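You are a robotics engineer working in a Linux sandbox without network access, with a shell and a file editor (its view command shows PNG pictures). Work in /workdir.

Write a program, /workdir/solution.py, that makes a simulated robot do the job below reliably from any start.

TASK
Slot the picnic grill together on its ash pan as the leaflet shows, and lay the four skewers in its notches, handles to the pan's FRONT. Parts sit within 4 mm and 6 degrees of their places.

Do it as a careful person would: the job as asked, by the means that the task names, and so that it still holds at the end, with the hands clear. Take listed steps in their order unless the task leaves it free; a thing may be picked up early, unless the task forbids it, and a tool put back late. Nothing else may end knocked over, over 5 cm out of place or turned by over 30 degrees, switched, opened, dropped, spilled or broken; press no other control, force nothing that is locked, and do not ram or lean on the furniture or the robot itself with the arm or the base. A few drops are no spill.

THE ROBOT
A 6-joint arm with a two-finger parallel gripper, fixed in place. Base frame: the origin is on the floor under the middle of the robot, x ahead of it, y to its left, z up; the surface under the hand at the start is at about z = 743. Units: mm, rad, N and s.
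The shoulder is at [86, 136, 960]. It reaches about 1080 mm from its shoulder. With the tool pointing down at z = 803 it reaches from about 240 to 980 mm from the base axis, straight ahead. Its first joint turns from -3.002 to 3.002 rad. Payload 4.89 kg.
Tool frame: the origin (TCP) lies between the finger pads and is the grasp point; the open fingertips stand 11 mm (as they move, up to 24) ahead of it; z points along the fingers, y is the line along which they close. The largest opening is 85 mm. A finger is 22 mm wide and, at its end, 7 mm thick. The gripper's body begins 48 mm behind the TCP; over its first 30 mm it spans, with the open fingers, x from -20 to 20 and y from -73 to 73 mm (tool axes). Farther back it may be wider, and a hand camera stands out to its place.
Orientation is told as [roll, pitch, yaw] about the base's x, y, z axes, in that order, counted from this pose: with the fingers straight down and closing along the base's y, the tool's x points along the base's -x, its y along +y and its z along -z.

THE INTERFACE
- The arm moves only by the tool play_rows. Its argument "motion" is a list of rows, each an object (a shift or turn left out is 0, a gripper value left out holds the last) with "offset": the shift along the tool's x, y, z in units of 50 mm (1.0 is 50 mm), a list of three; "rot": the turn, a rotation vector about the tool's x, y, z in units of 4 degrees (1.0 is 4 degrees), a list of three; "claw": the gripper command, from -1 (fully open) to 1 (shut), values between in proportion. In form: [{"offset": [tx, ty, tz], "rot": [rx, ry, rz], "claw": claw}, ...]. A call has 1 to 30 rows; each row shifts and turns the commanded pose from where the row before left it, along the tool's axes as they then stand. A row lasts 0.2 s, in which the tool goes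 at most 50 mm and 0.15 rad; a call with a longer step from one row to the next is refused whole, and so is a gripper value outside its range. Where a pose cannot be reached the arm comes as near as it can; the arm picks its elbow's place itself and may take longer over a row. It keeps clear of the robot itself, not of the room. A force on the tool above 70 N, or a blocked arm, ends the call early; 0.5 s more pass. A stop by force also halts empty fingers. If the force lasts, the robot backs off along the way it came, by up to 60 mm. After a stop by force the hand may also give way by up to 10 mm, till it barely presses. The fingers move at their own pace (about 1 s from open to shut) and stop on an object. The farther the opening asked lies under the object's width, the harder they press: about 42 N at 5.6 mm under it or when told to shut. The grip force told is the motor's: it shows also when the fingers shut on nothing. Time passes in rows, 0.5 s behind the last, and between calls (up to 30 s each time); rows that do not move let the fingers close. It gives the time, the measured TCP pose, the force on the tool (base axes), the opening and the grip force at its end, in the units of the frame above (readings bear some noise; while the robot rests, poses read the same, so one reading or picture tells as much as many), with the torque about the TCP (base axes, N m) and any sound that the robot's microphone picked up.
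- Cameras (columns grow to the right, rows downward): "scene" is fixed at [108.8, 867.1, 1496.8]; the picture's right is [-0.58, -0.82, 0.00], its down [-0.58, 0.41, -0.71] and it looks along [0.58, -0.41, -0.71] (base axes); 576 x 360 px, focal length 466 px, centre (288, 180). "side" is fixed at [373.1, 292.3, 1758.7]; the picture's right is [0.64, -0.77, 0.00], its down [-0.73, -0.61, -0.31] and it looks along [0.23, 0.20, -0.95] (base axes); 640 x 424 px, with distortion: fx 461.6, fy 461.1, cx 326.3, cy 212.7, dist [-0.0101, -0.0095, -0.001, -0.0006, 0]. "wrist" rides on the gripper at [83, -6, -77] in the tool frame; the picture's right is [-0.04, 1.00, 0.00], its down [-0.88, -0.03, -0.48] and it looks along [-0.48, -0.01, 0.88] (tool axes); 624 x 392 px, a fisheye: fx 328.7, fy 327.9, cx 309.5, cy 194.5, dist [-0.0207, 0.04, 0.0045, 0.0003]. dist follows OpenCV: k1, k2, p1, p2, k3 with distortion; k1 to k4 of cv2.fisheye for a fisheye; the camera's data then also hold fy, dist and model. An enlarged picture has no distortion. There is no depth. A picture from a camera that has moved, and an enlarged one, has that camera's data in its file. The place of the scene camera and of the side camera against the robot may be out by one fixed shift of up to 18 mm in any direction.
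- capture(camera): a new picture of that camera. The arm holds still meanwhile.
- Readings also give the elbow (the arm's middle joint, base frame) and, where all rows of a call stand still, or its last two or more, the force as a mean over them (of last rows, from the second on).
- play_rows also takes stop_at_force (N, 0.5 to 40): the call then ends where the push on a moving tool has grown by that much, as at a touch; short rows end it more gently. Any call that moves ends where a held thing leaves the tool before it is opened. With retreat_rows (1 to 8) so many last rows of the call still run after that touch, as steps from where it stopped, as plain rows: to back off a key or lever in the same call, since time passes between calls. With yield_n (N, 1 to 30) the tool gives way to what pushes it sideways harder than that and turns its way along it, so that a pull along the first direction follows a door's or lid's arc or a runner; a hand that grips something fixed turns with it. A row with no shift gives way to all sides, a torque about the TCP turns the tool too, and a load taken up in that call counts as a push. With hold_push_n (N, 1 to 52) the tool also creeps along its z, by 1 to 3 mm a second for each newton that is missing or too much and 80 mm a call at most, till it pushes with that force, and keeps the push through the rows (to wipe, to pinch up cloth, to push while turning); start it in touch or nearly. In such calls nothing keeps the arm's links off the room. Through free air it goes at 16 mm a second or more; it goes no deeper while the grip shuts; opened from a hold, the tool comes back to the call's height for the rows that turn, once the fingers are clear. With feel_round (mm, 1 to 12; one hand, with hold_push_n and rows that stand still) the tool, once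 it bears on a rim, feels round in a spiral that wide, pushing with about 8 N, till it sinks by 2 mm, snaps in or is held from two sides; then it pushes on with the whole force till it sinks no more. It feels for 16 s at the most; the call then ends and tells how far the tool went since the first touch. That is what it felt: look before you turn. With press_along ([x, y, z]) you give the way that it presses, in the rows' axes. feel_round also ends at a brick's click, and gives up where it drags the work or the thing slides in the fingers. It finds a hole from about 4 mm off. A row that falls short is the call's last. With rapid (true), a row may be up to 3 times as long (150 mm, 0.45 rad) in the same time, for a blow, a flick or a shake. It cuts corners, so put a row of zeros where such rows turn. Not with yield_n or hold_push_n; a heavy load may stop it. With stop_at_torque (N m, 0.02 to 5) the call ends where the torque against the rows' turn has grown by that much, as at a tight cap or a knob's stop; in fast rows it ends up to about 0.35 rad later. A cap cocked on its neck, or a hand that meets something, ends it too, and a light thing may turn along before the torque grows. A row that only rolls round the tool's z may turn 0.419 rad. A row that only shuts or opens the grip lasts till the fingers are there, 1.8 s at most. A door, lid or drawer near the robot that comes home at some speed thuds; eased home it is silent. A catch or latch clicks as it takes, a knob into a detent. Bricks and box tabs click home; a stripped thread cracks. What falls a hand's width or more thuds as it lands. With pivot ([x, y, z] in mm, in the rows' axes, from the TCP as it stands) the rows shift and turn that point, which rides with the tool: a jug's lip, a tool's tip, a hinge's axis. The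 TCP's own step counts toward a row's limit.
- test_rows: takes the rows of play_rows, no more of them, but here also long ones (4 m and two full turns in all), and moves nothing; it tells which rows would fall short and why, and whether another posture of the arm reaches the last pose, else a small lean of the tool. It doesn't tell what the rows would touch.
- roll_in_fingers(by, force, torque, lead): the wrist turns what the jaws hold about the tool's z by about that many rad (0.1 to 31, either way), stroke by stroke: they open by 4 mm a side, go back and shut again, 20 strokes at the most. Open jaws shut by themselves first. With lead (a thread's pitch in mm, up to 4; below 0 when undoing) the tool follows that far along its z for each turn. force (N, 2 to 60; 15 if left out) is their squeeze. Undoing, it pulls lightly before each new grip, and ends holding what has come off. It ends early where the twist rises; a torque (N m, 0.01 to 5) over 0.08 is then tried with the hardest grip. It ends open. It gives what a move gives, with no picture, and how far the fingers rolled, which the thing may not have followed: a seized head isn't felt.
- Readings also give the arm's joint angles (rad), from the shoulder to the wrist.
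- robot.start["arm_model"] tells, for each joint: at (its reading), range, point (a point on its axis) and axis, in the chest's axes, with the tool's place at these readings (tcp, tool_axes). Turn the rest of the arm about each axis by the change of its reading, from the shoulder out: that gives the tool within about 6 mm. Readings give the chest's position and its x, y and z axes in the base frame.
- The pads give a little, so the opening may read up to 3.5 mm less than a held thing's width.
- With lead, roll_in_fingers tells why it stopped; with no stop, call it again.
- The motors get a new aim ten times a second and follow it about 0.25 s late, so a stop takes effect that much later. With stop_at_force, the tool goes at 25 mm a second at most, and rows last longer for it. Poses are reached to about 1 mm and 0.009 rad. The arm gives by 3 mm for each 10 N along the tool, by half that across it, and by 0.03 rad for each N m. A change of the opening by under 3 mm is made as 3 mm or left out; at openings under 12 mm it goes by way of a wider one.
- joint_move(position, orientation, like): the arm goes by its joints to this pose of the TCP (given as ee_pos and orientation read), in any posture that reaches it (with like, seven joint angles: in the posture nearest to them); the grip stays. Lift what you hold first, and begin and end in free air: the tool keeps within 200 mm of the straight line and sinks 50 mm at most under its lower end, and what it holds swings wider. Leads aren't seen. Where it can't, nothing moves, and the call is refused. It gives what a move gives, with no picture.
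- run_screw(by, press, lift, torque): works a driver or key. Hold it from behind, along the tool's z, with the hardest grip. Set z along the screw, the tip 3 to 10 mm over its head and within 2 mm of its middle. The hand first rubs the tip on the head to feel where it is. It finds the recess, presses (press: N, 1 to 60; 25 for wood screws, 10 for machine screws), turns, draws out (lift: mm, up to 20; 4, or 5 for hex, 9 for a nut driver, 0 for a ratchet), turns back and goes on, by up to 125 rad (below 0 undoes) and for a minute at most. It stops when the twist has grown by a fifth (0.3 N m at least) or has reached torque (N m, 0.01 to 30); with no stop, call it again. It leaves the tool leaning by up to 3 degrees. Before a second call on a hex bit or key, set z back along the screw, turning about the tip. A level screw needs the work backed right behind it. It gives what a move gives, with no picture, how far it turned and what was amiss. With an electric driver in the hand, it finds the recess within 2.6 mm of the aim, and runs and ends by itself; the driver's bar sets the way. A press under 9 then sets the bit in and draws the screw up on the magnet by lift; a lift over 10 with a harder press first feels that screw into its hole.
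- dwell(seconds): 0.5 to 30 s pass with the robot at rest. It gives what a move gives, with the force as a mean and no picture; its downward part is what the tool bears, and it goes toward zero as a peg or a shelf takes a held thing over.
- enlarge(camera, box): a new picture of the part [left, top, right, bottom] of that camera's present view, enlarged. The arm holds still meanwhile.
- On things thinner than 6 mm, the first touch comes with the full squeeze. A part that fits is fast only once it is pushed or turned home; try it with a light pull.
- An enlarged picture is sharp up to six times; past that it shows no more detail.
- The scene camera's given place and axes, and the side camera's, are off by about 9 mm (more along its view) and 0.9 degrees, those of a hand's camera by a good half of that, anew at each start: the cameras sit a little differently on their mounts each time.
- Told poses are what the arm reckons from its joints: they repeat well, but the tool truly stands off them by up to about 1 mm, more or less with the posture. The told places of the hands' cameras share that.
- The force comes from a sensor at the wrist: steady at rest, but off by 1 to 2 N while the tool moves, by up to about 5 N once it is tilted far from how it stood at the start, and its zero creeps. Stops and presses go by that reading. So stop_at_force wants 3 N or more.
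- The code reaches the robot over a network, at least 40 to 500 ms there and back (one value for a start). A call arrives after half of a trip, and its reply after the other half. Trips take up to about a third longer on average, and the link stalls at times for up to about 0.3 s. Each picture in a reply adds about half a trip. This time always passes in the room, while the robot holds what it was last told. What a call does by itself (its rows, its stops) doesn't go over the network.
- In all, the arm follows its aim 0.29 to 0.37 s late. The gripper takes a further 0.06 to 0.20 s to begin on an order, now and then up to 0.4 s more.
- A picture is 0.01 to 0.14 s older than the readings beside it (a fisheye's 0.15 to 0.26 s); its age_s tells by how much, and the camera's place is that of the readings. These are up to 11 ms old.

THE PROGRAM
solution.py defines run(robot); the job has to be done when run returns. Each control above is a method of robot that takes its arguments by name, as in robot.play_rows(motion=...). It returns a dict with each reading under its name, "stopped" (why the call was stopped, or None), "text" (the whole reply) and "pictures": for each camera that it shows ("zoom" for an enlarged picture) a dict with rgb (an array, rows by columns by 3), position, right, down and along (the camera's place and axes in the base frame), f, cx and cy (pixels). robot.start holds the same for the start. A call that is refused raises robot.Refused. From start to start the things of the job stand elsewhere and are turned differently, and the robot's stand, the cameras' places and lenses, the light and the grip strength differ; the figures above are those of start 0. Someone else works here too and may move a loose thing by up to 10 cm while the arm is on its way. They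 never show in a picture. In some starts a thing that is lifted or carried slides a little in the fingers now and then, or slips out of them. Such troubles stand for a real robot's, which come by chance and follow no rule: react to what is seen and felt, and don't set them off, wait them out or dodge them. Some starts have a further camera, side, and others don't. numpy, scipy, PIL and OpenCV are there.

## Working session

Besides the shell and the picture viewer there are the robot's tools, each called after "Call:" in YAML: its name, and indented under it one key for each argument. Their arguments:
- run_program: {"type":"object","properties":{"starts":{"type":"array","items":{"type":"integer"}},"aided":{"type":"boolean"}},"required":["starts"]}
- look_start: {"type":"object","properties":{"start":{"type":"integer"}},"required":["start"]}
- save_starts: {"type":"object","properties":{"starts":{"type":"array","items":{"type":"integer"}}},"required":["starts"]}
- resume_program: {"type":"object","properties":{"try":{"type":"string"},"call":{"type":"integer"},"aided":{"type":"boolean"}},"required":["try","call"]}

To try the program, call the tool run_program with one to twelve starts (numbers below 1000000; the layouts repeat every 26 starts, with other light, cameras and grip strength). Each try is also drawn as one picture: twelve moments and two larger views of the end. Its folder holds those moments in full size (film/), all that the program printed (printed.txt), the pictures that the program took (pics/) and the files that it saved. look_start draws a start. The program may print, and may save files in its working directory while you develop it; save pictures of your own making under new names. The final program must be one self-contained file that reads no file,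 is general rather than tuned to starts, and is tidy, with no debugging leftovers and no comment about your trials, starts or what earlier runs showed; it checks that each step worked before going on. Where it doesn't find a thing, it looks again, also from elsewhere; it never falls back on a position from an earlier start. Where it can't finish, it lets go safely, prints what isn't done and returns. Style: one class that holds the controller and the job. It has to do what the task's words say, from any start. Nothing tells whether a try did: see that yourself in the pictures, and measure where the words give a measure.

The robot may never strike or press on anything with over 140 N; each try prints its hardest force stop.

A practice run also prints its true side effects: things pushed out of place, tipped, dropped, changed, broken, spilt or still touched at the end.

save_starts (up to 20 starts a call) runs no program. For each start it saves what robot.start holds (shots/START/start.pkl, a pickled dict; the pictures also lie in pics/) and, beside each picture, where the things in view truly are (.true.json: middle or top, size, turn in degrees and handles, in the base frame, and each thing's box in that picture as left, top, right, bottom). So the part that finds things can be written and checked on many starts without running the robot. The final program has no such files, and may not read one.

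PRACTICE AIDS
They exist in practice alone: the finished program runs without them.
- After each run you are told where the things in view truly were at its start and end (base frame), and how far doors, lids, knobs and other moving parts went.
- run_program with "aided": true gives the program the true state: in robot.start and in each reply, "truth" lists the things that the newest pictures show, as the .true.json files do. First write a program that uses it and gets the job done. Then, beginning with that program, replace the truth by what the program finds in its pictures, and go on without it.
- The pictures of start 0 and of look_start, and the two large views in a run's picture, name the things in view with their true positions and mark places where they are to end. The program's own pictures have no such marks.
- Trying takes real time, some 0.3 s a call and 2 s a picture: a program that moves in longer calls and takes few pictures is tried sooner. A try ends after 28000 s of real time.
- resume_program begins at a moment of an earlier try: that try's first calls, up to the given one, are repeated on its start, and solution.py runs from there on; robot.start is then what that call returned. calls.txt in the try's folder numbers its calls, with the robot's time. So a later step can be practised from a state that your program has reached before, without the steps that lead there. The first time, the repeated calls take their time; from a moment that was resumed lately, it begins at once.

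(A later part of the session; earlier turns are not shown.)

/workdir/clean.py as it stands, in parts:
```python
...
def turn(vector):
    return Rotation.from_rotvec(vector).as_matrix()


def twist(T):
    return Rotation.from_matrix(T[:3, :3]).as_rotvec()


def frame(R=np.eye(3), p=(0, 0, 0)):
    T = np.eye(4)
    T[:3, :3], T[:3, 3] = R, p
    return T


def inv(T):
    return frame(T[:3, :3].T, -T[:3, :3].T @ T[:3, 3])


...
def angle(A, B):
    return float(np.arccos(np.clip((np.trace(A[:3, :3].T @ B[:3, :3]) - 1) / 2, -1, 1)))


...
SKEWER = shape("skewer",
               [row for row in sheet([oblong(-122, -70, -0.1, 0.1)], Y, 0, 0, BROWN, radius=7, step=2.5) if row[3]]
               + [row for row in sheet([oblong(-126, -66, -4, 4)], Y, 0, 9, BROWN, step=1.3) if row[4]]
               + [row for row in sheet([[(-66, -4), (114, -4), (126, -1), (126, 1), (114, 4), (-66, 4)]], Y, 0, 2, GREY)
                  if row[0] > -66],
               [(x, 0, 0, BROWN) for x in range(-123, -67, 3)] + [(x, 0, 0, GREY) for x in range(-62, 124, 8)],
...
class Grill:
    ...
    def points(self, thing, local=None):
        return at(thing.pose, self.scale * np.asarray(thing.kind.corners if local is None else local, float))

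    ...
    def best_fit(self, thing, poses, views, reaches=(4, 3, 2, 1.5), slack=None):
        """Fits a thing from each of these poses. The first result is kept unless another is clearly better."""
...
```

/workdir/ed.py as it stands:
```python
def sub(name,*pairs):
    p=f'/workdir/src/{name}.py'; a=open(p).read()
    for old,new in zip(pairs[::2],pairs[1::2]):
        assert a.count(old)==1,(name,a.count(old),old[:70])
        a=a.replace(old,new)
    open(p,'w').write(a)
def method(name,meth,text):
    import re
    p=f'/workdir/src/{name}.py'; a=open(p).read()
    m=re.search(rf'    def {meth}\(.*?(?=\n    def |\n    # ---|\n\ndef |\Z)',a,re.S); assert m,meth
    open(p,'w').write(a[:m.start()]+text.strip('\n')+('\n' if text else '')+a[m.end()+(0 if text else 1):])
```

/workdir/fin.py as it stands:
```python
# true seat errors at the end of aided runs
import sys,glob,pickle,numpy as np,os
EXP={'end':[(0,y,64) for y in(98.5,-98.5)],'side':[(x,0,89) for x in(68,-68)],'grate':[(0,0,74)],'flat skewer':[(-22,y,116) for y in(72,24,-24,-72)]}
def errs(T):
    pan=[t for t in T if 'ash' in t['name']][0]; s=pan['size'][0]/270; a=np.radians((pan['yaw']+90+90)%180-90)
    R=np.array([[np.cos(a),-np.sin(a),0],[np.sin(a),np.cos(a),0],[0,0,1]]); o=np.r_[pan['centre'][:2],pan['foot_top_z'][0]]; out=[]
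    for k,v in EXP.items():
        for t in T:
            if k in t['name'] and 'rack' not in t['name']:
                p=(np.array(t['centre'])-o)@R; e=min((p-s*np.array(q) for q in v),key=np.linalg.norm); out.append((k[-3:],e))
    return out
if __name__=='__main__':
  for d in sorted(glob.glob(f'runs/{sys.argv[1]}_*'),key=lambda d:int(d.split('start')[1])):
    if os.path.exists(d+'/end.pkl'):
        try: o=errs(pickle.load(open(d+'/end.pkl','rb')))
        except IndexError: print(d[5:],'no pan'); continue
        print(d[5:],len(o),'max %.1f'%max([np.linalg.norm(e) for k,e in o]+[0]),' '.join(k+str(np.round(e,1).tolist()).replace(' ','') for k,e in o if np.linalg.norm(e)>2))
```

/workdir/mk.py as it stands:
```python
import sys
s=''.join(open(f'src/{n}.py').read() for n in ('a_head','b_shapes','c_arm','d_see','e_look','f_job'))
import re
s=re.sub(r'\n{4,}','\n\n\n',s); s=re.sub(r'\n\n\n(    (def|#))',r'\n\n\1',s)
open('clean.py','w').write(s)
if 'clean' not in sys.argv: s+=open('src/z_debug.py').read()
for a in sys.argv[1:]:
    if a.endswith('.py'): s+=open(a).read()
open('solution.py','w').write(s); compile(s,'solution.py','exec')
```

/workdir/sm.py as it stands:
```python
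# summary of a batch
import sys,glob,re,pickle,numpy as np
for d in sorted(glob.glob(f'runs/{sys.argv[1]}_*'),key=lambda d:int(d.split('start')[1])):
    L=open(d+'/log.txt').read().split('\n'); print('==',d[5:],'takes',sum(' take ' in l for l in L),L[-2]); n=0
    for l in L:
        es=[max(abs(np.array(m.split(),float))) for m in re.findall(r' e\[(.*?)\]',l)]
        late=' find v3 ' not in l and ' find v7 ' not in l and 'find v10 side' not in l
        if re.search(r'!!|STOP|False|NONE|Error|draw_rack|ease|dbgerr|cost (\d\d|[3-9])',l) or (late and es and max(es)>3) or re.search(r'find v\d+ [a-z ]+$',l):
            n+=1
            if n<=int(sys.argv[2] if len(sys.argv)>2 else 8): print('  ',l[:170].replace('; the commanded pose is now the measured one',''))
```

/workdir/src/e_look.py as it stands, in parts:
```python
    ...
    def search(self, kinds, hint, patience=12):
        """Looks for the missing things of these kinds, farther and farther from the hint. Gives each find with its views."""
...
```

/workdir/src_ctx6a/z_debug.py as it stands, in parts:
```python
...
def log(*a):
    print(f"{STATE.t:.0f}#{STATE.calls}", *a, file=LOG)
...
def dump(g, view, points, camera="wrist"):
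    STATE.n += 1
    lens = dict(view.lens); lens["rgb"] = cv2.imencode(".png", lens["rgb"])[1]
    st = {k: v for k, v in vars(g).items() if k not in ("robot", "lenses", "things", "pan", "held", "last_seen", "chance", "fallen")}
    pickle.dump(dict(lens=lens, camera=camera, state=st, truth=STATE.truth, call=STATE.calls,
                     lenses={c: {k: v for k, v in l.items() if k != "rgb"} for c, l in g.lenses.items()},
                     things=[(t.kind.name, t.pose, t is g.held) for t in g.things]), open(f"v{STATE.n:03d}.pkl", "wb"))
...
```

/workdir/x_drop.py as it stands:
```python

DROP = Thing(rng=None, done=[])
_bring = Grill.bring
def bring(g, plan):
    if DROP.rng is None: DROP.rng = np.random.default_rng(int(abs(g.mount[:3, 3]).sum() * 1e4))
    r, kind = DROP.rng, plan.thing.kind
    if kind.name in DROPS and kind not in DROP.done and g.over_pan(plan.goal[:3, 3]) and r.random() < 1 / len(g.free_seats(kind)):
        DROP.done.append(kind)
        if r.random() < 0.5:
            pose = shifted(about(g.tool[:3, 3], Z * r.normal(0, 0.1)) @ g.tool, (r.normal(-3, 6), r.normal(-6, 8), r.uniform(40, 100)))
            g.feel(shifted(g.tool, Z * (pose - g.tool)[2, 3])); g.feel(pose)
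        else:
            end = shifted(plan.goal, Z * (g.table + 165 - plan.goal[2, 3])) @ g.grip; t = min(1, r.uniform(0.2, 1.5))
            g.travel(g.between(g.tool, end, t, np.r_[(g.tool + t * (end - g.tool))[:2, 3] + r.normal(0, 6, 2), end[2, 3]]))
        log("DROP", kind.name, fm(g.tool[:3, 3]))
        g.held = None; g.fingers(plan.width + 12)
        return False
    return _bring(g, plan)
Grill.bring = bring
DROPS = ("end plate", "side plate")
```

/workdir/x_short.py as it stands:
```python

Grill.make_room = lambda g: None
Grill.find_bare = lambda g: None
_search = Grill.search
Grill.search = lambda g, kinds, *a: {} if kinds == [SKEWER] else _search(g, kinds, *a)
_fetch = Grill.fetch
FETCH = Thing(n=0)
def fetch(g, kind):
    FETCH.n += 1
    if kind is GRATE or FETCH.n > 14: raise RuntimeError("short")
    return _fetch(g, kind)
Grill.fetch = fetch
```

```bash
cd /workdir && python3 fin.py 025; python3 sm.py 025 14 | cut -c1-190; grep -v strain runs/025_start229/log.txt | tail -22 | cut -c1-170
```

```text
025_start219 9 max 2.3 wer[-1.8,1.3,0.3]
025_start223 9 max 1.4 
025_start224 9 max 2.0 
025_start225 9 max 2.2 wer[1.9,-1.0,-0.0]
025_start226 9 max 1.7 
025_start227 9 max 1.2 
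025_start228 9 max 1.7 
025_start229 9 max 4.1 ate[1.1,-1.9,0.5] wer[-1.0,-2.4,3.1]
== 025_start219 takes 9 862#342 END cpu 59 mem 328
   86#34 shoot dbgerr PicklingError("Can't pickle <class '<run_path>.Thing'>: import of module '<run_path>' failed") 
   93#36 shoot dbgerr PicklingError("Can't pickle <class '<run_path>.Thing'>: import of module '<run_path>' failed") 
   97#38 shoot dbgerr PicklingError("Can't pickle <class '<run_path>.Thing'>: import of module '<run_path>' failed") 
   112#40 shoot dbgerr PicklingError("Can't pickle <class '<run_path>.Thing'>: import of module '<run_path>' failed") 
   118#43 shoot dbgerr PicklingError("Can't pickle <class '<run_path>.Thing'>: import of module '<run_path>' failed") 
   123#46 shoot dbgerr PicklingError("Can't pickle <class '<run_path>.Thing'>: import of module '<run_path>' failed") 
   123#47 shoot dbgerr PicklingError("Can't pickle <class '<run_path>.Thing'>: import of module '<run_path>' failed") 
   123#48 shoot dbgerr PicklingError("Can't pickle <class '<run_path>.Thing'>: import of module '<run_path>' failed") 
   123#49 shoot dbgerr PicklingError("Can't pickle <class '<run_path>.Thing'>: import of module '<run_path>' failed") 
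   123#50 shoot dbgerr PicklingError("Can't pickle <class '<run_path>.Thing'>: import of module '<run_path>' failed") 
   123#51 shoot dbgerr PicklingError("Can't pickle <class '<run_path>.Thing'>: import of module '<run_path>' failed") 
   131#53 shoot dbgerr PicklingError("Can't pickle <class '<run_path>.Thing'>: import of module '<run_path>' failed") 
   140#56 shoot dbgerr PicklingError("Can't pickle <class '<run_path>.Thing'>: import of module '<run_path>' failed") 
   199#75 shoot dbgerr PicklingError("Can't pickle <class '<run_path>.Thing'>: import of module '<run_path>' failed") 
== 025_start223 takes 10 1047#380 END cpu 64 mem 328
   94#34 shoot dbgerr PicklingError("Can't pickle <class '<run_path>.Thing'>: import of module '<run_path>' failed") 
   102#36 shoot dbgerr PicklingError("Can't pickle <class '<run_path>.Thing'>: import of module '<run_path>' failed") 
   106#38 shoot dbgerr PicklingError("Can't pickle <class '<run_path>.Thing'>: import of module '<run_path>' failed") 
   121#40 shoot dbgerr PicklingError("Can't pickle <class '<run_path>.Thing'>: import of module '<run_path>' failed") 
   128#43 shoot dbgerr PicklingError("Can't pickle <class '<run_path>.Thing'>: import of module '<run_path>' failed") 
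   135#46 shoot dbgerr PicklingError("Can't pickle <class '<run_path>.Thing'>: import of module '<run_path>' failed") 
   135#47 shoot dbgerr PicklingError("Can't pickle <class '<run_path>.Thing'>: import of module '<run_path>' failed") 
   135#48 shoot dbgerr PicklingError("Can't pickle <class '<run_path>.Thing'>: import of module '<run_path>' failed") 
   135#49 shoot dbgerr PicklingError("Can't pickle <class '<run_path>.Thing'>: import of module '<run_path>' failed") 
   135#50 shoot dbgerr PicklingError("Can't pickle <class '<run_path>.Thing'>: import of module '<run_path>' failed") 
   135#51 shoot dbgerr PicklingError("Can't pickle <class '<run_path>.Thing'>: import of module '<run_path>' failed") 
   145#53 shoot dbgerr PicklingError("Can't pickle <class '<run_path>.Thing'>: import of module '<run_path>' failed") 
   155#56 shoot dbgerr PicklingError("Can't pickle <class '<run_path>.Thing'>: import of module '<run_path>' failed") 
   218#75 shoot dbgerr PicklingError("Can't pickle <class '<run_path>.Thing'>: import of module '<run_path>' failed") 
== 025_start224 takes 10 953#365 END cpu 62 mem 326
   89#34 shoot dbgerr PicklingError("Can't pickle <class '<run_path>.Thing'>: import of module '<run_path>' failed") 
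   100#37 shoot dbgerr PicklingError("Can't pickle <class '<run_path>.Thing'>: import of module '<run_path>' failed") 
   103#39 shoot dbgerr PicklingError("Can't pickle <class '<run_path>.Thing'>: import of module '<run_path>' failed") 
   119#41 shoot dbgerr PicklingError("Can't pickle <class '<run_path>.Thing'>: import of module '<run_path>' failed") 
   126#44 shoot dbgerr PicklingError("Can't pickle <class '<run_path>.Thing'>: import of module '<run_path>' failed") 
   131#47 shoot dbgerr PicklingError("Can't pickle <class '<run_path>.Thing'>: import of module '<run_path>' failed") 
   131#48 shoot dbgerr PicklingError("Can't pickle <class '<run_path>.Thing'>: import of module '<run_path>' failed") 
   131#49 shoot dbgerr PicklingError("Can't pickle <class '<run_path>.Thing'>: import of module '<run_path>' failed") 
   131#50 shoot dbgerr PicklingError("Can't pickle <class '<run_path>.Thing'>: import of module '<run_path>' failed") 
   131#51 shoot dbgerr PicklingError("Can't pickle <class '<run_path>.Thing'>: import of module '<run_path>' failed") 
   131#52 shoot dbgerr PicklingError("Can't pickle <class '<run_path>.Thing'>: import of module '<run_path>' failed") 
   141#54 shoot dbgerr PicklingError("Can't pickle <class '<run_path>.Thing'>: import of module '<run_path>' failed") 
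   148#56 shoot dbgerr PicklingError("Can't pickle <class '<run_path>.Thing'>: import of module '<run_path>' failed") 
   207#78 shoot dbgerr PicklingError("Can't pickle <class '<run_path>.Thing'>: import of module '<run_path>' failed") 
== 025_start225 takes 9 946#380 END cpu 59 mem 318
   82#34 shoot dbgerr PicklingError("Can't pickle <class '<run_path>.Thing'>: import of module '<run_path>' failed") 
   86#36 shoot dbgerr PicklingError("Can't pickle <class '<run_path>.Thing'>: import of module '<run_path>' failed") 
   90#38 shoot dbgerr PicklingError("Can't pickle <class '<run_path>.Thing'>: import of module '<run_path>' failed") 
   104#40 shoot dbgerr PicklingError("Can't pickle <class '<run_path>.Thing'>: import of module '<run_path>' failed") 
   110#43 shoot dbgerr PicklingError("Can't pickle <class '<run_path>.Thing'>: import of module '<run_path>' failed") 
   115#46 shoot dbgerr PicklingError("Can't pickle <class '<run_path>.Thing'>: import of module '<run_path>' failed") 
   115#47 shoot dbgerr PicklingError("Can't pickle <class '<run_path>.Thing'>: import of module '<run_path>' failed") 
   115#48 shoot dbgerr PicklingError("Can't pickle <class '<run_path>.Thing'>: import of module '<run_path>' failed") 
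   115#49 shoot dbgerr PicklingError("Can't pickle <class '<run_path>.Thing'>: import of module '<run_path>' failed") 
   115#50 shoot dbgerr PicklingError("Can't pickle <class '<run_path>.Thing'>: import of module '<run_path>' failed") 
   115#51 shoot dbgerr PicklingError("Can't pickle <class '<run_path>.Thing'>: import of module '<run_path>' failed") 
   121#53 shoot dbgerr PicklingError("Can't pickle <class '<run_path>.Thing'>: import of module '<run_path>' failed") 
   125#55 shoot dbgerr PicklingError("Can't pickle <class '<run_path>.Thing'>: import of module '<run_path>' failed") 
   175#73 shoot dbgerr PicklingError("Can't pickle <class '<run_path>.Thing'>: import of module '<run_path>' failed") 
== 025_start226 takes 10 1112#396 END cpu 85 mem 315
   91#34 shoot dbgerr PicklingError("Can't pickle <class '<run_path>.Thing'>: import of module '<run_path>' failed") 
   101#37 shoot dbgerr PicklingError("Can't pickle <class '<run_path>.Thing'>: import of module '<run_path>' failed") 
   105#39 shoot dbgerr PicklingError("Can't pickle <class '<run_path>.Thing'>: import of module '<run_path>' failed") 
   121#41 shoot dbgerr PicklingError("Can't pickle <class '<run_path>.Thing'>: import of module '<run_path>' failed") 
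   128#44 shoot dbgerr PicklingError("Can't pickle <class '<run_path>.Thing'>: import of module '<run_path>' failed") 
   134#47 shoot dbgerr PicklingError("Can't pickle <class '<run_path>.Thing'>: import of module '<run_path>' failed") 
   134#48 shoot dbgerr PicklingError("Can't pickle <class '<run_path>.Thing'>: import of module '<run_path>' failed") 
   134#49 shoot dbgerr PicklingError("Can't pickle <class '<run_path>.Thing'>: import of module '<run_path>' failed") 
   134#50 shoot dbgerr PicklingError("Can't pickle <class '<run_path>.Thing'>: import of module '<run_path>' failed") 
   134#51 shoot dbgerr PicklingError("Can't pickle <class '<run_path>.Thing'>: import of module '<run_path>' failed") 
   134#52 shoot dbgerr PicklingError("Can't pickle <class '<run_path>.Thing'>: import of module '<run_path>' failed") 
   142#54 shoot dbgerr PicklingError("Can't pickle <class '<run_path>.Thing'>: import of module '<run_path>' failed") 
   147#56 shoot dbgerr PicklingError("Can't pickle <class '<run_path>.Thing'>: import of module '<run_path>' failed") 
   223#80 shoot dbgerr PicklingError("Can't pickle <class '<run_path>.Thing'>: import of module '<run_path>' failed") 
== 025_start227 takes 9 924#342 END cpu 55 mem 315
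   92#34 shoot dbgerr PicklingError("Can't pickle <class '<run_path>.Thing'>: import of module '<run_path>' failed") 
   103#37 shoot dbgerr PicklingError("Can't pickle <class '<run_path>.Thing'>: import of module '<run_path>' failed") 
   107#39 shoot dbgerr PicklingError("Can't pickle <class '<run_path>.Thing'>: import of module '<run_path>' failed") 
   123#41 shoot dbgerr PicklingError("Can't pickle <class '<run_path>.Thing'>: import of module '<run_path>' failed") 
   130#44 shoot dbgerr PicklingError("Can't pickle <class '<run_path>.Thing'>: import of module '<run_path>' failed") 
   136#47 shoot dbgerr PicklingError("Can't pickle <class '<run_path>.Thing'>: import of module '<run_path>' failed") 
   136#48 shoot dbgerr PicklingError("Can't pickle <class '<run_path>.Thing'>: import of module '<run_path>' failed") 
   136#49 shoot dbgerr PicklingError("Can't pickle <class '<run_path>.Thing'>: import of module '<run_path>' failed") 
   136#50 shoot dbgerr PicklingError("Can't pickle <class '<run_path>.Thing'>: import of module '<run_path>' failed") 
   136#51 shoot dbgerr PicklingError("Can't pickle <class '<run_path>.Thing'>: import of module '<run_path>' failed") 
   136#52 shoot dbgerr PicklingError("Can't pickle <class '<run_path>.Thing'>: import of module '<run_path>' failed") 
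   145#54 shoot dbgerr PicklingError("Can't pickle <class '<run_path>.Thing'>: import of module '<run_path>' failed") 
   150#56 shoot dbgerr PicklingError("Can't pickle <class '<run_path>.Thing'>: import of module '<run_path>' failed") 
   203#74 shoot dbgerr PicklingError("Can't pickle <class '<run_path>.Thing'>: import of module '<run_path>' failed") 
== 025_start228 takes 10 1069#397 END cpu 58 mem 316
   86#34 shoot dbgerr PicklingError("Can't pickle <class '<run_path>.Thing'>: import of module '<run_path>' failed") 
   92#36 shoot dbgerr PicklingError("Can't pickle <class '<run_path>.Thing'>: import of module '<run_path>' failed") 
   96#38 shoot dbgerr PicklingError("Can't pickle <class '<run_path>.Thing'>: import of module '<run_path>' failed") 
   111#40 shoot dbgerr PicklingError("Can't pickle <class '<run_path>.Thing'>: import of module '<run_path>' failed") 
   118#43 shoot dbgerr PicklingError("Can't pickle <class '<run_path>.Thing'>: import of module '<run_path>' failed") 
   124#46 shoot dbgerr PicklingError("Can't pickle <class '<run_path>.Thing'>: import of module '<run_path>' failed") 
   124#47 shoot dbgerr PicklingError("Can't pickle <class '<run_path>.Thing'>: import of module '<run_path>' failed") 
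   124#48 shoot dbgerr PicklingError("Can't pickle <class '<run_path>.Thing'>: import of module '<run_path>' failed") 
   124#49 shoot dbgerr PicklingError("Can't pickle <class '<run_path>.Thing'>: import of module '<run_path>' failed") 
   124#50 shoot dbgerr PicklingError("Can't pickle <class '<run_path>.Thing'>: import of module '<run_path>' failed") 
   124#51 shoot dbgerr PicklingError("Can't pickle <class '<run_path>.Thing'>: import of module '<run_path>' failed") 
   135#53 shoot dbgerr PicklingError("Can't pickle <class '<run_path>.Thing'>: import of module '<run_path>' failed") 
   140#55 shoot dbgerr PicklingError("Can't pickle <class '<run_path>.Thing'>: import of module '<run_path>' failed") 
   199#73 shoot dbgerr PicklingError("Can't pickle <class '<run_path>.Thing'>: import of module '<run_path>' failed") 
== 025_start229 takes 10 969#383 END cpu 66 mem 316
   84#34 shoot dbgerr PicklingError("Can't pickle <class '<run_path>.Thing'>: import of module '<run_path>' failed") 
   91#36 shoot dbgerr PicklingError("Can't pickle <class '<run_path>.Thing'>: import of module '<run_path>' failed") 
   94#38 shoot dbgerr PicklingError("Can't pickle <class '<run_path>.Thing'>: import of module '<run_path>' failed") 
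   110#40 shoot dbgerr PicklingError("Can't pickle <class '<run_path>.Thing'>: import of module '<run_path>' failed") 
   116#43 shoot dbgerr PicklingError("Can't pickle <class '<run_path>.Thing'>: import of module '<run_path>' failed") 
   121#46 shoot dbgerr PicklingError("Can't pickle <class '<run_path>.Thing'>: import of module '<run_path>' failed") 
   121#47 shoot dbgerr PicklingError("Can't pickle <class '<run_path>.Thing'>: import of module '<run_path>' failed") 
   121#48 shoot dbgerr PicklingError("Can't pickle <class '<run_path>.Thing'>: import of module '<run_path>' failed") 
   121#49 shoot dbgerr PicklingError("Can't pickle <class '<run_path>.Thing'>: import of module '<run_path>' failed") 
   121#50 shoot dbgerr PicklingError("Can't pickle <class '<run_path>.Thing'>: import of module '<run_path>' failed") 
   121#51 shoot dbgerr PicklingError("Can't pickle <class '<run_path>.Thing'>: import of module '<run_path>' failed") 
   128#53 shoot dbgerr PicklingError("Can't pickle <class '<run_path>.Thing'>: import of module '<run_path>' failed") 
   137#56 shoot dbgerr PicklingError("Can't pickle <class '<run_path>.Thing'>: import of module '<run_path>' failed") 
   189#74 shoot dbgerr PicklingError("Can't pickle <class '<run_path>.Thing'>: import of module '<run_path>' failed") 
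885#350 confirm v88 True ash s0.33 t0/0 e[0.5 -0.2 1.5] y-0.1  
885#350 confirm v88 True ske s0.71 t0/0 e[-0.2 0.7 -0.2] y-0.7 seat[-0.3 0.6 -0.8] a0.6 
885#350 confirm v88 True ske s0.69 t4/4 e[0.4 0.7 0.2] y-0.4 seat[-1.3 -1.4 2.5] a4.5 
885#350 confirm v88 True ske s0.74 t0/0 e[1.1 0.7 -0.0] y-0.4 seat[1.6 0.8 -0.6] a0.5 
889#352 shoot dbgerr PicklingError("Can't pickle <class '<run_path>.Thing'>: import of module '<run_path>' failed") 
894#354 shoot dbgerr PicklingError("Can't pickle <class '<run_path>.Thing'>: import of module '<run_path>' failed") 
894#354 confirm v90 True ske s0.67 t14/176 e[0.1 0.3 1.7] y179.9  
911#361 fingers shut 14.0 
911#361 take skewer True cost 1.5 G[-79 -3 21] z[-0.30 0.15 -0.94] lean -0.24 to -0.24 goal 0.00 open 27 spare 331 off[1.3 1.0 1.0] w14.0 g41.7 F[-0.3 -0.5 -0.7] 
931#367 shoot dbgerr PicklingError("Can't pickle <class '<run_path>.Thing'>: import of module '<run_path>' failed") 
941#370 shoot dbgerr PicklingError("Can't pickle <class '<run_path>.Thing'>: import of module '<run_path>' failed") 
941#371 shoot dbgerr PicklingError("Can't pickle <class '<run_path>.Thing'>: import of module '<run_path>' failed") 
941#371 check_grip v93 ske s0.58 t29/165 e[-0.2 -0.2 0.7] y179.3 G[-80.7 -3.2 20.1] z[-0.28 0.15 -0.95] 
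958#376 put True left[-0.3 0.0 1.0] F[-0.4 -0.4 0.8] held True 
966#381 shoot dbgerr PicklingError("Can't pickle <class '<run_path>.Thing'>: import of module '<run_path>' failed") 
969#383 shoot dbgerr PicklingError("Can't pickle <class '<run_path>.Thing'>: import of module '<run_path>' failed") 
969#383 confirm v95 True ash s0.33 t0/0 e[0.4 -0.1 1.5] y-0.1  
969#383 confirm v95 True ske s0.76 t0/0 e[0.2 0.4 0.2] y-0.7 seat[0.2 0.3 -0.4] a0.6 
969#383 confirm v95 True ske s0.66 t4/4 e[0.4 0.3 0.7] y-0.3 seat[-1.2 -1.9 3.1] a4.5 
969#383 confirm v95 True ske s0.73 t0/0 e[1.1 0.3 0.5] y-0.4 seat[1.8 0.2 -0.2] a0.5 
969#383 confirm v95 True ske s0.76 t0/180 e[0.5 0.8 0.1] y179.6 seat[-0.0 0.7 -0.5] a0.4 
969#383 END cpu 66 mem 316
```

View /workdir/runs/025_start229/film.png

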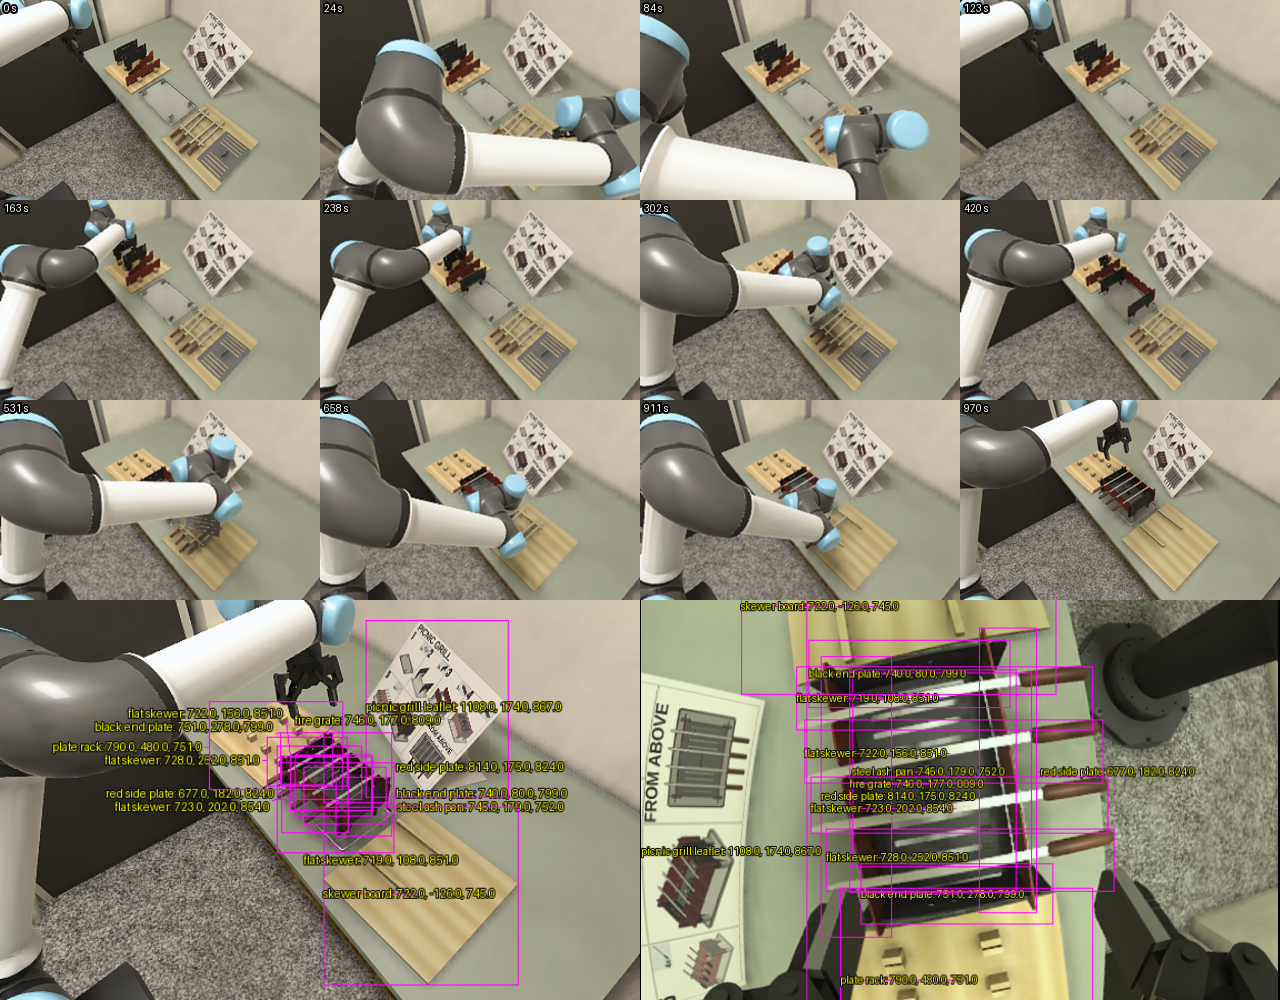

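```bash
cd /workdir && sed -i 's/"things", "pan", "held"/"things", "pan", "rack", "held"/' src/z_debug.py && sed -i '/dbgerr Pickling/d' runs/025*/log.txt && find runs/025* -name 'v*.pkl' -newer src/e_look.py | awk -F'v' '$NF+0>13' | xargs rm -f; cat fin.py; python3 sm.py 025 10 | cut -c1-170; grep -v strain runs/025_start229/log.txt | grep -A26 "take grate" | cut -c1-170
python3 - <<'E'
import glob,re,numpy as np
D={}
for f in sorted(glob.glob('runs/02[0245]*/log.txt')+glob.glob('runs/01[5-8]*/log.txt')):
    for l in open(f):
        m=re.search(r'confirm v\d+ True (\w+) .*seat\[([^\]]*)\] a([\d.]+)',l)
        if m:
            e=np.array(m.group(2).split(),float)
            if np.linalg.norm(e)<6: D.setdefault(m.group(1),[]).append([*e,np.linalg.norm(e),float(m.group(3))])
for k,v in D.items():
    v=np.array(v); print(k,len(v),'mean',v.mean(0).round(1),'sd',v.std(0).round(1),'norm',np.percentile(v[:,3],[50,90,95,98,99.5,100]).round(1),'ang',np.percentile(v[:,4],[50,90,95,98,99.5,100]).round(1))
E
```

```text
# true seat errors at the end of aided runs
import sys,glob,pickle,numpy as np,os
EXP={'end':[(0,y,64) for y in(98.5,-98.5)],'side':[(x,0,89) for x in(68,-68)],'grate':[(0,0,74)],'flat skewer':[(-22,y,116) for y in(72,24,-24,-72)]}
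def errs(T):
    pan=[t for t in T if 'ash' in t['name']][0]; s=pan['size'][0]/270; a=np.radians((pan['yaw']+90+90)%180-90)
    R=np.array([[np.cos(a),-np.sin(a),0],[np.sin(a),np.cos(a),0],[0,0,1]]); o=np.r_[pan['centre'][:2],pan['foot_top_z'][0]]; out=[]
    for k,v in EXP.items():
        for t in T:
            if k in t['name'] and 'rack' not in t['name']:
                p=(np.array(t['centre'])-o)@R; e=min((p-s*np.array(q) for q in v),key=np.linalg.norm); out.append((k[-3:],e))
    return out
if __name__=='__main__':
  for d in sorted(glob.glob(f'runs/{sys.argv[1]}_*'),key=lambda d:int(d.split('start')[1])):
    if os.path.exists(d+'/end.pkl'):
        try: o=errs(pickle.load(open(d+'/end.pkl','rb')))
        except IndexError: print(d[5:],'no pan'); continue
        print(d[5:],len(o),'max %.1f'%max([np.linalg.norm(e) for k,e in o]+[0]),' '.join(k+str(np.round(e,1).tolist()).replace(' ','') for k,e in o if np.linalg.norm(e)>2))
== 025_start219 takes 9 862#342 END cpu 59 mem 328
== 025_start223 takes 10 1047#380 END cpu 64 mem 328
   854#304 !! ['stopped in row 25: the held thing left the tool'] [633.4, 26.7, 820.7]
   854#304 lift False F[1.0 -0.5 -0.5] 
== 025_start224 takes 10 953#365 END cpu 62 mem 326
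   794#298 feel STOP [-0 0 10] F[0.2 1.0 1.3] M[-0.14, 0.01, 0.02] 
   796#299 take skewer False cost 3.1 G[-21 0 13] z[0.00 0.00 -1.00] lean -0.00 to -0.00 goal 0.00 open 15 spare 265 off[0.3 0.0 -64.9] w15.2 g0.0 F[0.1 1.4 -0.3] 
   837#316 take skewer True cost 3.1 G[-21 0 13] z[0.00 0.00 -1.00] lean -0.00 to -0.00 goal 0.00 open 15 spare 274 off[-0.4 -0.1 -0.3] w8.0 g23.5 F[-0.0 0.6 -0.1] 
== 025_start225 takes 9 946#380 END cpu 59 mem 318
== 025_start226 takes 10 1112#396 END cpu 85 mem 315
== 025_start227 takes 9 924#342 END cpu 55 mem 315
== 025_start228 takes 10 1069#397 END cpu 58 mem 316
   325#115 !! ['stopped in row 10: the held thing left the tool'] [640.0, 279.0, 934.3]
   325#115 travel STOP [0 0 57] F[0.4 0.0 0.3] 
   325#115 put False left[0.4 0.3 106.9] F[0.4 0.0 0.3] held False 
== 025_start229 takes 10 969#383 END cpu 66 mem 316
   694#273 check_grip v70 ske s0.37 t17/14 e[-0.7 -0.0 -21.2] y0.1 G[-87.9 -3.5 21.8] z[0.19 0.16 -0.97] 
   765#301 !! ['stopped in row 15: the held thing left the tool'] [624.2, -3.7, 919.1]
   765#301 travel STOP [-14 -164 -1] F[-0.6 -0.5 -1.0] 
   765#301 put False left[-13.8 -164.5 54.3] F[-0.6 -0.5 -1.0] held False 
511#200 take grate True cost 0.2 G[0 0 29] z[0.00 0.00 -1.00] lean 0.00 to 0.00 goal -0.00 open 24 spare 175 off[-1.0 -0.8 -0.3] w3.9 g38.5 F[-0.0 0.0 0.0] 
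543#209 check_grip v54 gra s0.44 t0/0 e[0.4 0.5 -0.0] y0.3 G[0.2 0.0 29.1] z[0.00 0.00 -1.00] 
552#212 put True left[0.4 -0.3 -0.2] F[-0.3 0.5 -0.2] held True 
566#220 confirm v56 True ash s0.40 t0/0 e[0.5 -0.1 1.3] y-0.2  
566#220 confirm v56 True gra s0.86 t0/0 e[0.4 0.4 0.7] y-0.3 seat[-1.3 -1.0 0.3] a0.3 
576#224 confirm v58 True ske s0.68 t0/0 e[0.9 0.5 1.1] y0.2  
593#231 fingers shut 14.0 
593#231 take skewer True cost 0.1 G[-85 0 13] z[0.00 0.00 -1.00] lean -0.00 to -0.00 goal 0.00 open 27 spare 312 off[-0.3 -0.0 -0.1] w14.0 g42.0 F[-0.8 0.3 -0.0] 
620#242 check_grip v63 ske s0.52 t1/1 e[-1.0 0.2 1.0] y-0.2 G[-84.2 0.0 12.0] z[0.02 0.00 -1.00] 
628#245 put True left[0.0 -0.0 1.1] F[-0.4 0.8 2.2] held True 
640#252 confirm v65 True ash s0.44 t0/0 e[0.4 -0.0 1.4] y-0.1  
640#252 confirm v65 True ske s0.71 t0/0 e[1.2 0.1 0.7] y-0.4 seat[1.8 -0.0 0.2] a0.5 
648#256 confirm v67 True ske s0.71 t0/0 e[0.4 0.5 1.0] y-0.5  
665#263 fingers shut 13.7 
665#263 take skewer True cost 0.4 G[-85 -2 15] z[0.00 0.16 -0.99] lean -0.00 to -0.00 goal 0.00 open 27 spare 319 off[-1.3 1.2 0.4] w13.7 g41.5 F[0.2 -0.5 -0.6] 
694#273 check_grip v70 ske s0.37 t17/14 e[-0.7 -0.0 -21.2] y0.1 G[-87.9 -3.5 21.8] z[0.19 0.16 -0.97] 
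710#278 put True left[-0.4 -0.6 0.1] F[-0.4 -0.2 -1.5] held True 
722#285 confirm v72 True ash s0.36 t0/0 e[0.5 -0.0 1.4] y-0.2  
722#285 confirm v72 True ske s0.68 t4/4 e[0.5 0.4 0.5] y-0.3 seat[-1.2 -1.8 2.9] a4.5 
722#285 confirm v72 True ske s0.72 t0/0 e[1.2 0.3 0.2] y-0.4 seat[1.8 0.3 -0.3] a0.5 
731#289 confirm v74 True ske s0.80 t0/0 e[0.0 -0.1 0.6] y0.1  
748#296 fingers shut 14.0 
748#296 take skewer True cost 1.8 G[-85 0 13] z[0.00 0.00 -1.00] lean -0.00 to -0.00 goal 0.00 open 19 spare 302 off[-1.4 -0.9 -0.3] w14.0 g41.7 F[-0.5 0.1 -0.5] 
765#301 !! ['stopped in row 15: the held thing left the tool; the commanded pose is now the measured one'] [624.2, -3.7, 919.1]
765#301 travel STOP [-14 -164 -1] F[-0.6 -0.5 -1.0] 
765#301 put False left[-13.8 -164.5 54.3] F[-0.6 -0.5 -1.0] held False 
777#308 confirm v76 True ash s0.41 t0/0 e[0.5 -0.1 1.4] y-0.2  
end 224 mean [ 0.4  0.4 -0.7  1.3  0.7] sd [0.5 0.6 0.7 0.6 0.4] norm [1.2 2.  2.4 2.7 3.3 3.6] ang [0.6 1.3 1.4 1.8 1.9 1.9]
sid 209 mean [ 0.2 -0.5 -0.2  1.   0.3] sd [0.5 0.6 0.6 0.5 0.2] norm [0.9 1.7 2.  2.2 3.3 3.4] ang [0.3 0.5 0.6 0.7 0.7 0.7]
gra 56 mean [-0.1 -0.5  0.1  1.2  0.5] sd [0.9 0.7 0.5 0.6 0.4] norm [1.1 1.8 2.1 2.7 3.4 3.6] ang [0.4 0.7 0.8 0.9 2.6 3.3]
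ske 674 mean [0.2 0.1 0.3 1.3 0.5] sd [1.  0.8 0.7 0.8 0.8] norm [1.2 2.3 3.1 3.8 4.1 4.5] ang [ 0.3  0.7  0.7  1.3  4.5 15.1]
```

```bash
cd /workdir && python3 - <<'E'
import glob,re,numpy as np
D={}
for f in sorted(glob.glob('runs/02[0245]*/log.txt')+glob.glob('runs/01[78]*/log.txt')):
    seen=set()
    for l in open(f):
        m=re.search(r'confirm v\d+ True ash .* e\[([^\]]*)\]',l)
        if m: ep=np.array(m.group(1).split(),float)
        m=re.search(r'confirm v(\d+) True (\w+) .* e\[([^\]]*)\].*seat\[([^\]]*)\] a([\d.]+)',l)
        if m:
            e=np.array(m.group(3).split(),float)-ep; s=np.array(m.group(4).split(),float); a=float(m.group(5))
            if np.linalg.norm(s)<6:
                D.setdefault(m.group(2),[]).append([*e,np.linalg.norm(e),np.linalg.norm(s*(1,1,.7))])
                if (np.linalg.norm(s*(1,1,.7))>2.6 or a>2.5) and (f,m.group(2)) not in seen: seen.add((f,m.group(2))); print(f[6:8],f[14:-8],m.group(1),m.group(2),'seat',s,a,'err',e.round(1))
for k,v in D.items():
    v=np.array(v); print(k,len(v),'mean',v.mean(0).round(1),'sd',v.std(0).round(1),'errnorm',np.percentile(v[:,3],[50,90,98,100]).round(1),'seat',np.percentile(v[:,4],[50,90,95,98,100]).round(1))
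E
cat sm.py
```

```text
18 0 97 ske seat [2.7 0.1 0.5] 0.2 err [-0.3 -0.7  1.4]
18 25 42 end seat [2.8 1.  2.1] 0.4 err [-1.4 -1.6  1.9]
18 25 88 ske seat [ 0.  -3.4  2.7] 0.2 err [ 0.4 -3.7  2.5]
20 25 55 gra seat [-0.6 -2.2 -2.8] 3.3 err [ 5.   0.5 24.8]
20 4 90 ske seat [ 3.8  0.6 -0.3] 0.3 err [ 0.6  0.7 -0.2]
22 20 70 ske seat [3.2 1.6 0.9] 6.1 err [-0.4  0.8  0.6]
22 24 84 ske seat [ 3.9 -0.   1.2] 15.1 err [-0.5  1.3  0.5]
24 220 61 ske seat [-2.5  1.  -0.4] 0.3 err [-1.1  1.2 -0.1]
24 221 30 end seat [ 0.5  2.2 -2.5] 1.1 err [ 0.2  2.2 -3.4]
24 221 42 sid seat [ 1.7 -2.4 -1.6] 0.5 err [ 1.5  1.7 -2.3]
25 229 72 ske seat [-1.2 -1.8  2.9] 4.5 err [ 0.   0.4 -0.9]
end 175 mean [ 0.1  0.2 -0.8  1.4  1.1] sd [0.6 0.7 0.8 0.6 0.6] errnorm [1.3 2.1 2.8 4.1] seat [0.9 1.9 2.1 2.4 3.3]
sid 160 mean [ 0.3  0.1 -0.3  1.1  0.9] sd [0.6 0.6 0.8 0.5 0.5] errnorm [1.  1.8 2.6 3.2] seat [0.8 1.5 1.7 2.1 3.3]
gra 40 mean [0.6 0.  0.8 1.7 1.1] sd [0.9 0.7 3.9 3.8 0.6] errnorm [ 1.1  1.7  7.5 25.3] seat [0.9 1.8 2.  2.5 3. ]
ske 458 mean [0.1 0.1 0.4 1.2 1.2] sd [0.5 0.9 0.9 0.7 0.8] errnorm [1.1 2.  3.8 4.5] seat [1.  2.  3.1 3.7 4. ]
# summary of a batch
import sys,glob,re,pickle,numpy as np
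for d in sorted(glob.glob(f'runs/{sys.argv[1]}_*'),key=lambda d:int(d.split('start')[1])):
    L=open(d+'/log.txt').read().split('\n'); print('==',d[5:],'takes',sum(' take ' in l for l in L),L[-2]); n=0
    for l in L:
        es=[max(abs(np.array(m.split(),float))) for m in re.findall(r' e\[(.*?)\]',l)]
        late=' find v3 ' not in l and ' find v7 ' not in l and 'find v10 side' not in l
        if re.search(r'!!|STOP|False|NONE|Error|draw_rack|ease|dbgerr|cost (\d\d|[3-9])',l) or (late and es and max(es)>3) or re.search(r'find v\d+ [a-z ]+$',l):
            n+=1
            if n<=int(sys.argv[2] if len(sys.argv)>2 else 8): print('  ',l[:170].replace('; the commanded pose is now the measured one',''))
```

```bash
cd /workdir && python3 - <<'E'
import ed
ed.method('f_job','sits','''
    def sits(self, thing, seat):
        """Whether a thing sits in this seat. A skewer that lies only just well enough is laid once more."""
        leeway = 2.8 if thing.kind is SKEWER and thing.tries < 2 else 3.5
        off = np.linalg.norm((thing.pose - seat)[:3, 3] * (1, 1, 0.6))
        return off < leeway and any(angle(thing.pose @ twin, seat) < leeway / 60 for twin in thing.kind.twins)
''')
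ed.sub('e_look','''            if self.best_fit(thing, poses, views, (8, 5, 3, 2), [0.003, 0.15, 0.003, 10, 0.3, 10]) > 0.35:
                if np.linalg.norm(self.points(thing) - expected, axis=1).max() > 2.5:
                    slide = inv(self.tool) @ thing.pose @ self.grip
                    self.grip = self.grip @ inv(frame(turn(twist(slide) * Y), slide[:3, 3] * (X + Z)))
                return
''','''            support = self.best_fit(thing, poses, views, (8, 5, 3, 2), [0.003, 0.15, 0.003, 10, 0.3, 10])
            slide, slid = inv(self.tool) @ thing.pose @ self.grip, np.linalg.norm(self.points(thing) - expected, axis=1).max() > 2.5
            if support > (0.48 if slid else 0.35):
                if slid:
                    self.grip = self.grip @ inv(frame(turn(twist(slide) * Y), slide[:3, 3] * (X + Z)))
                return
            thing.pose = self.tool @ inv(self.grip)
''')
E
python3 mk.py x_drop.py x_short.py
```

```text
(no output)
```

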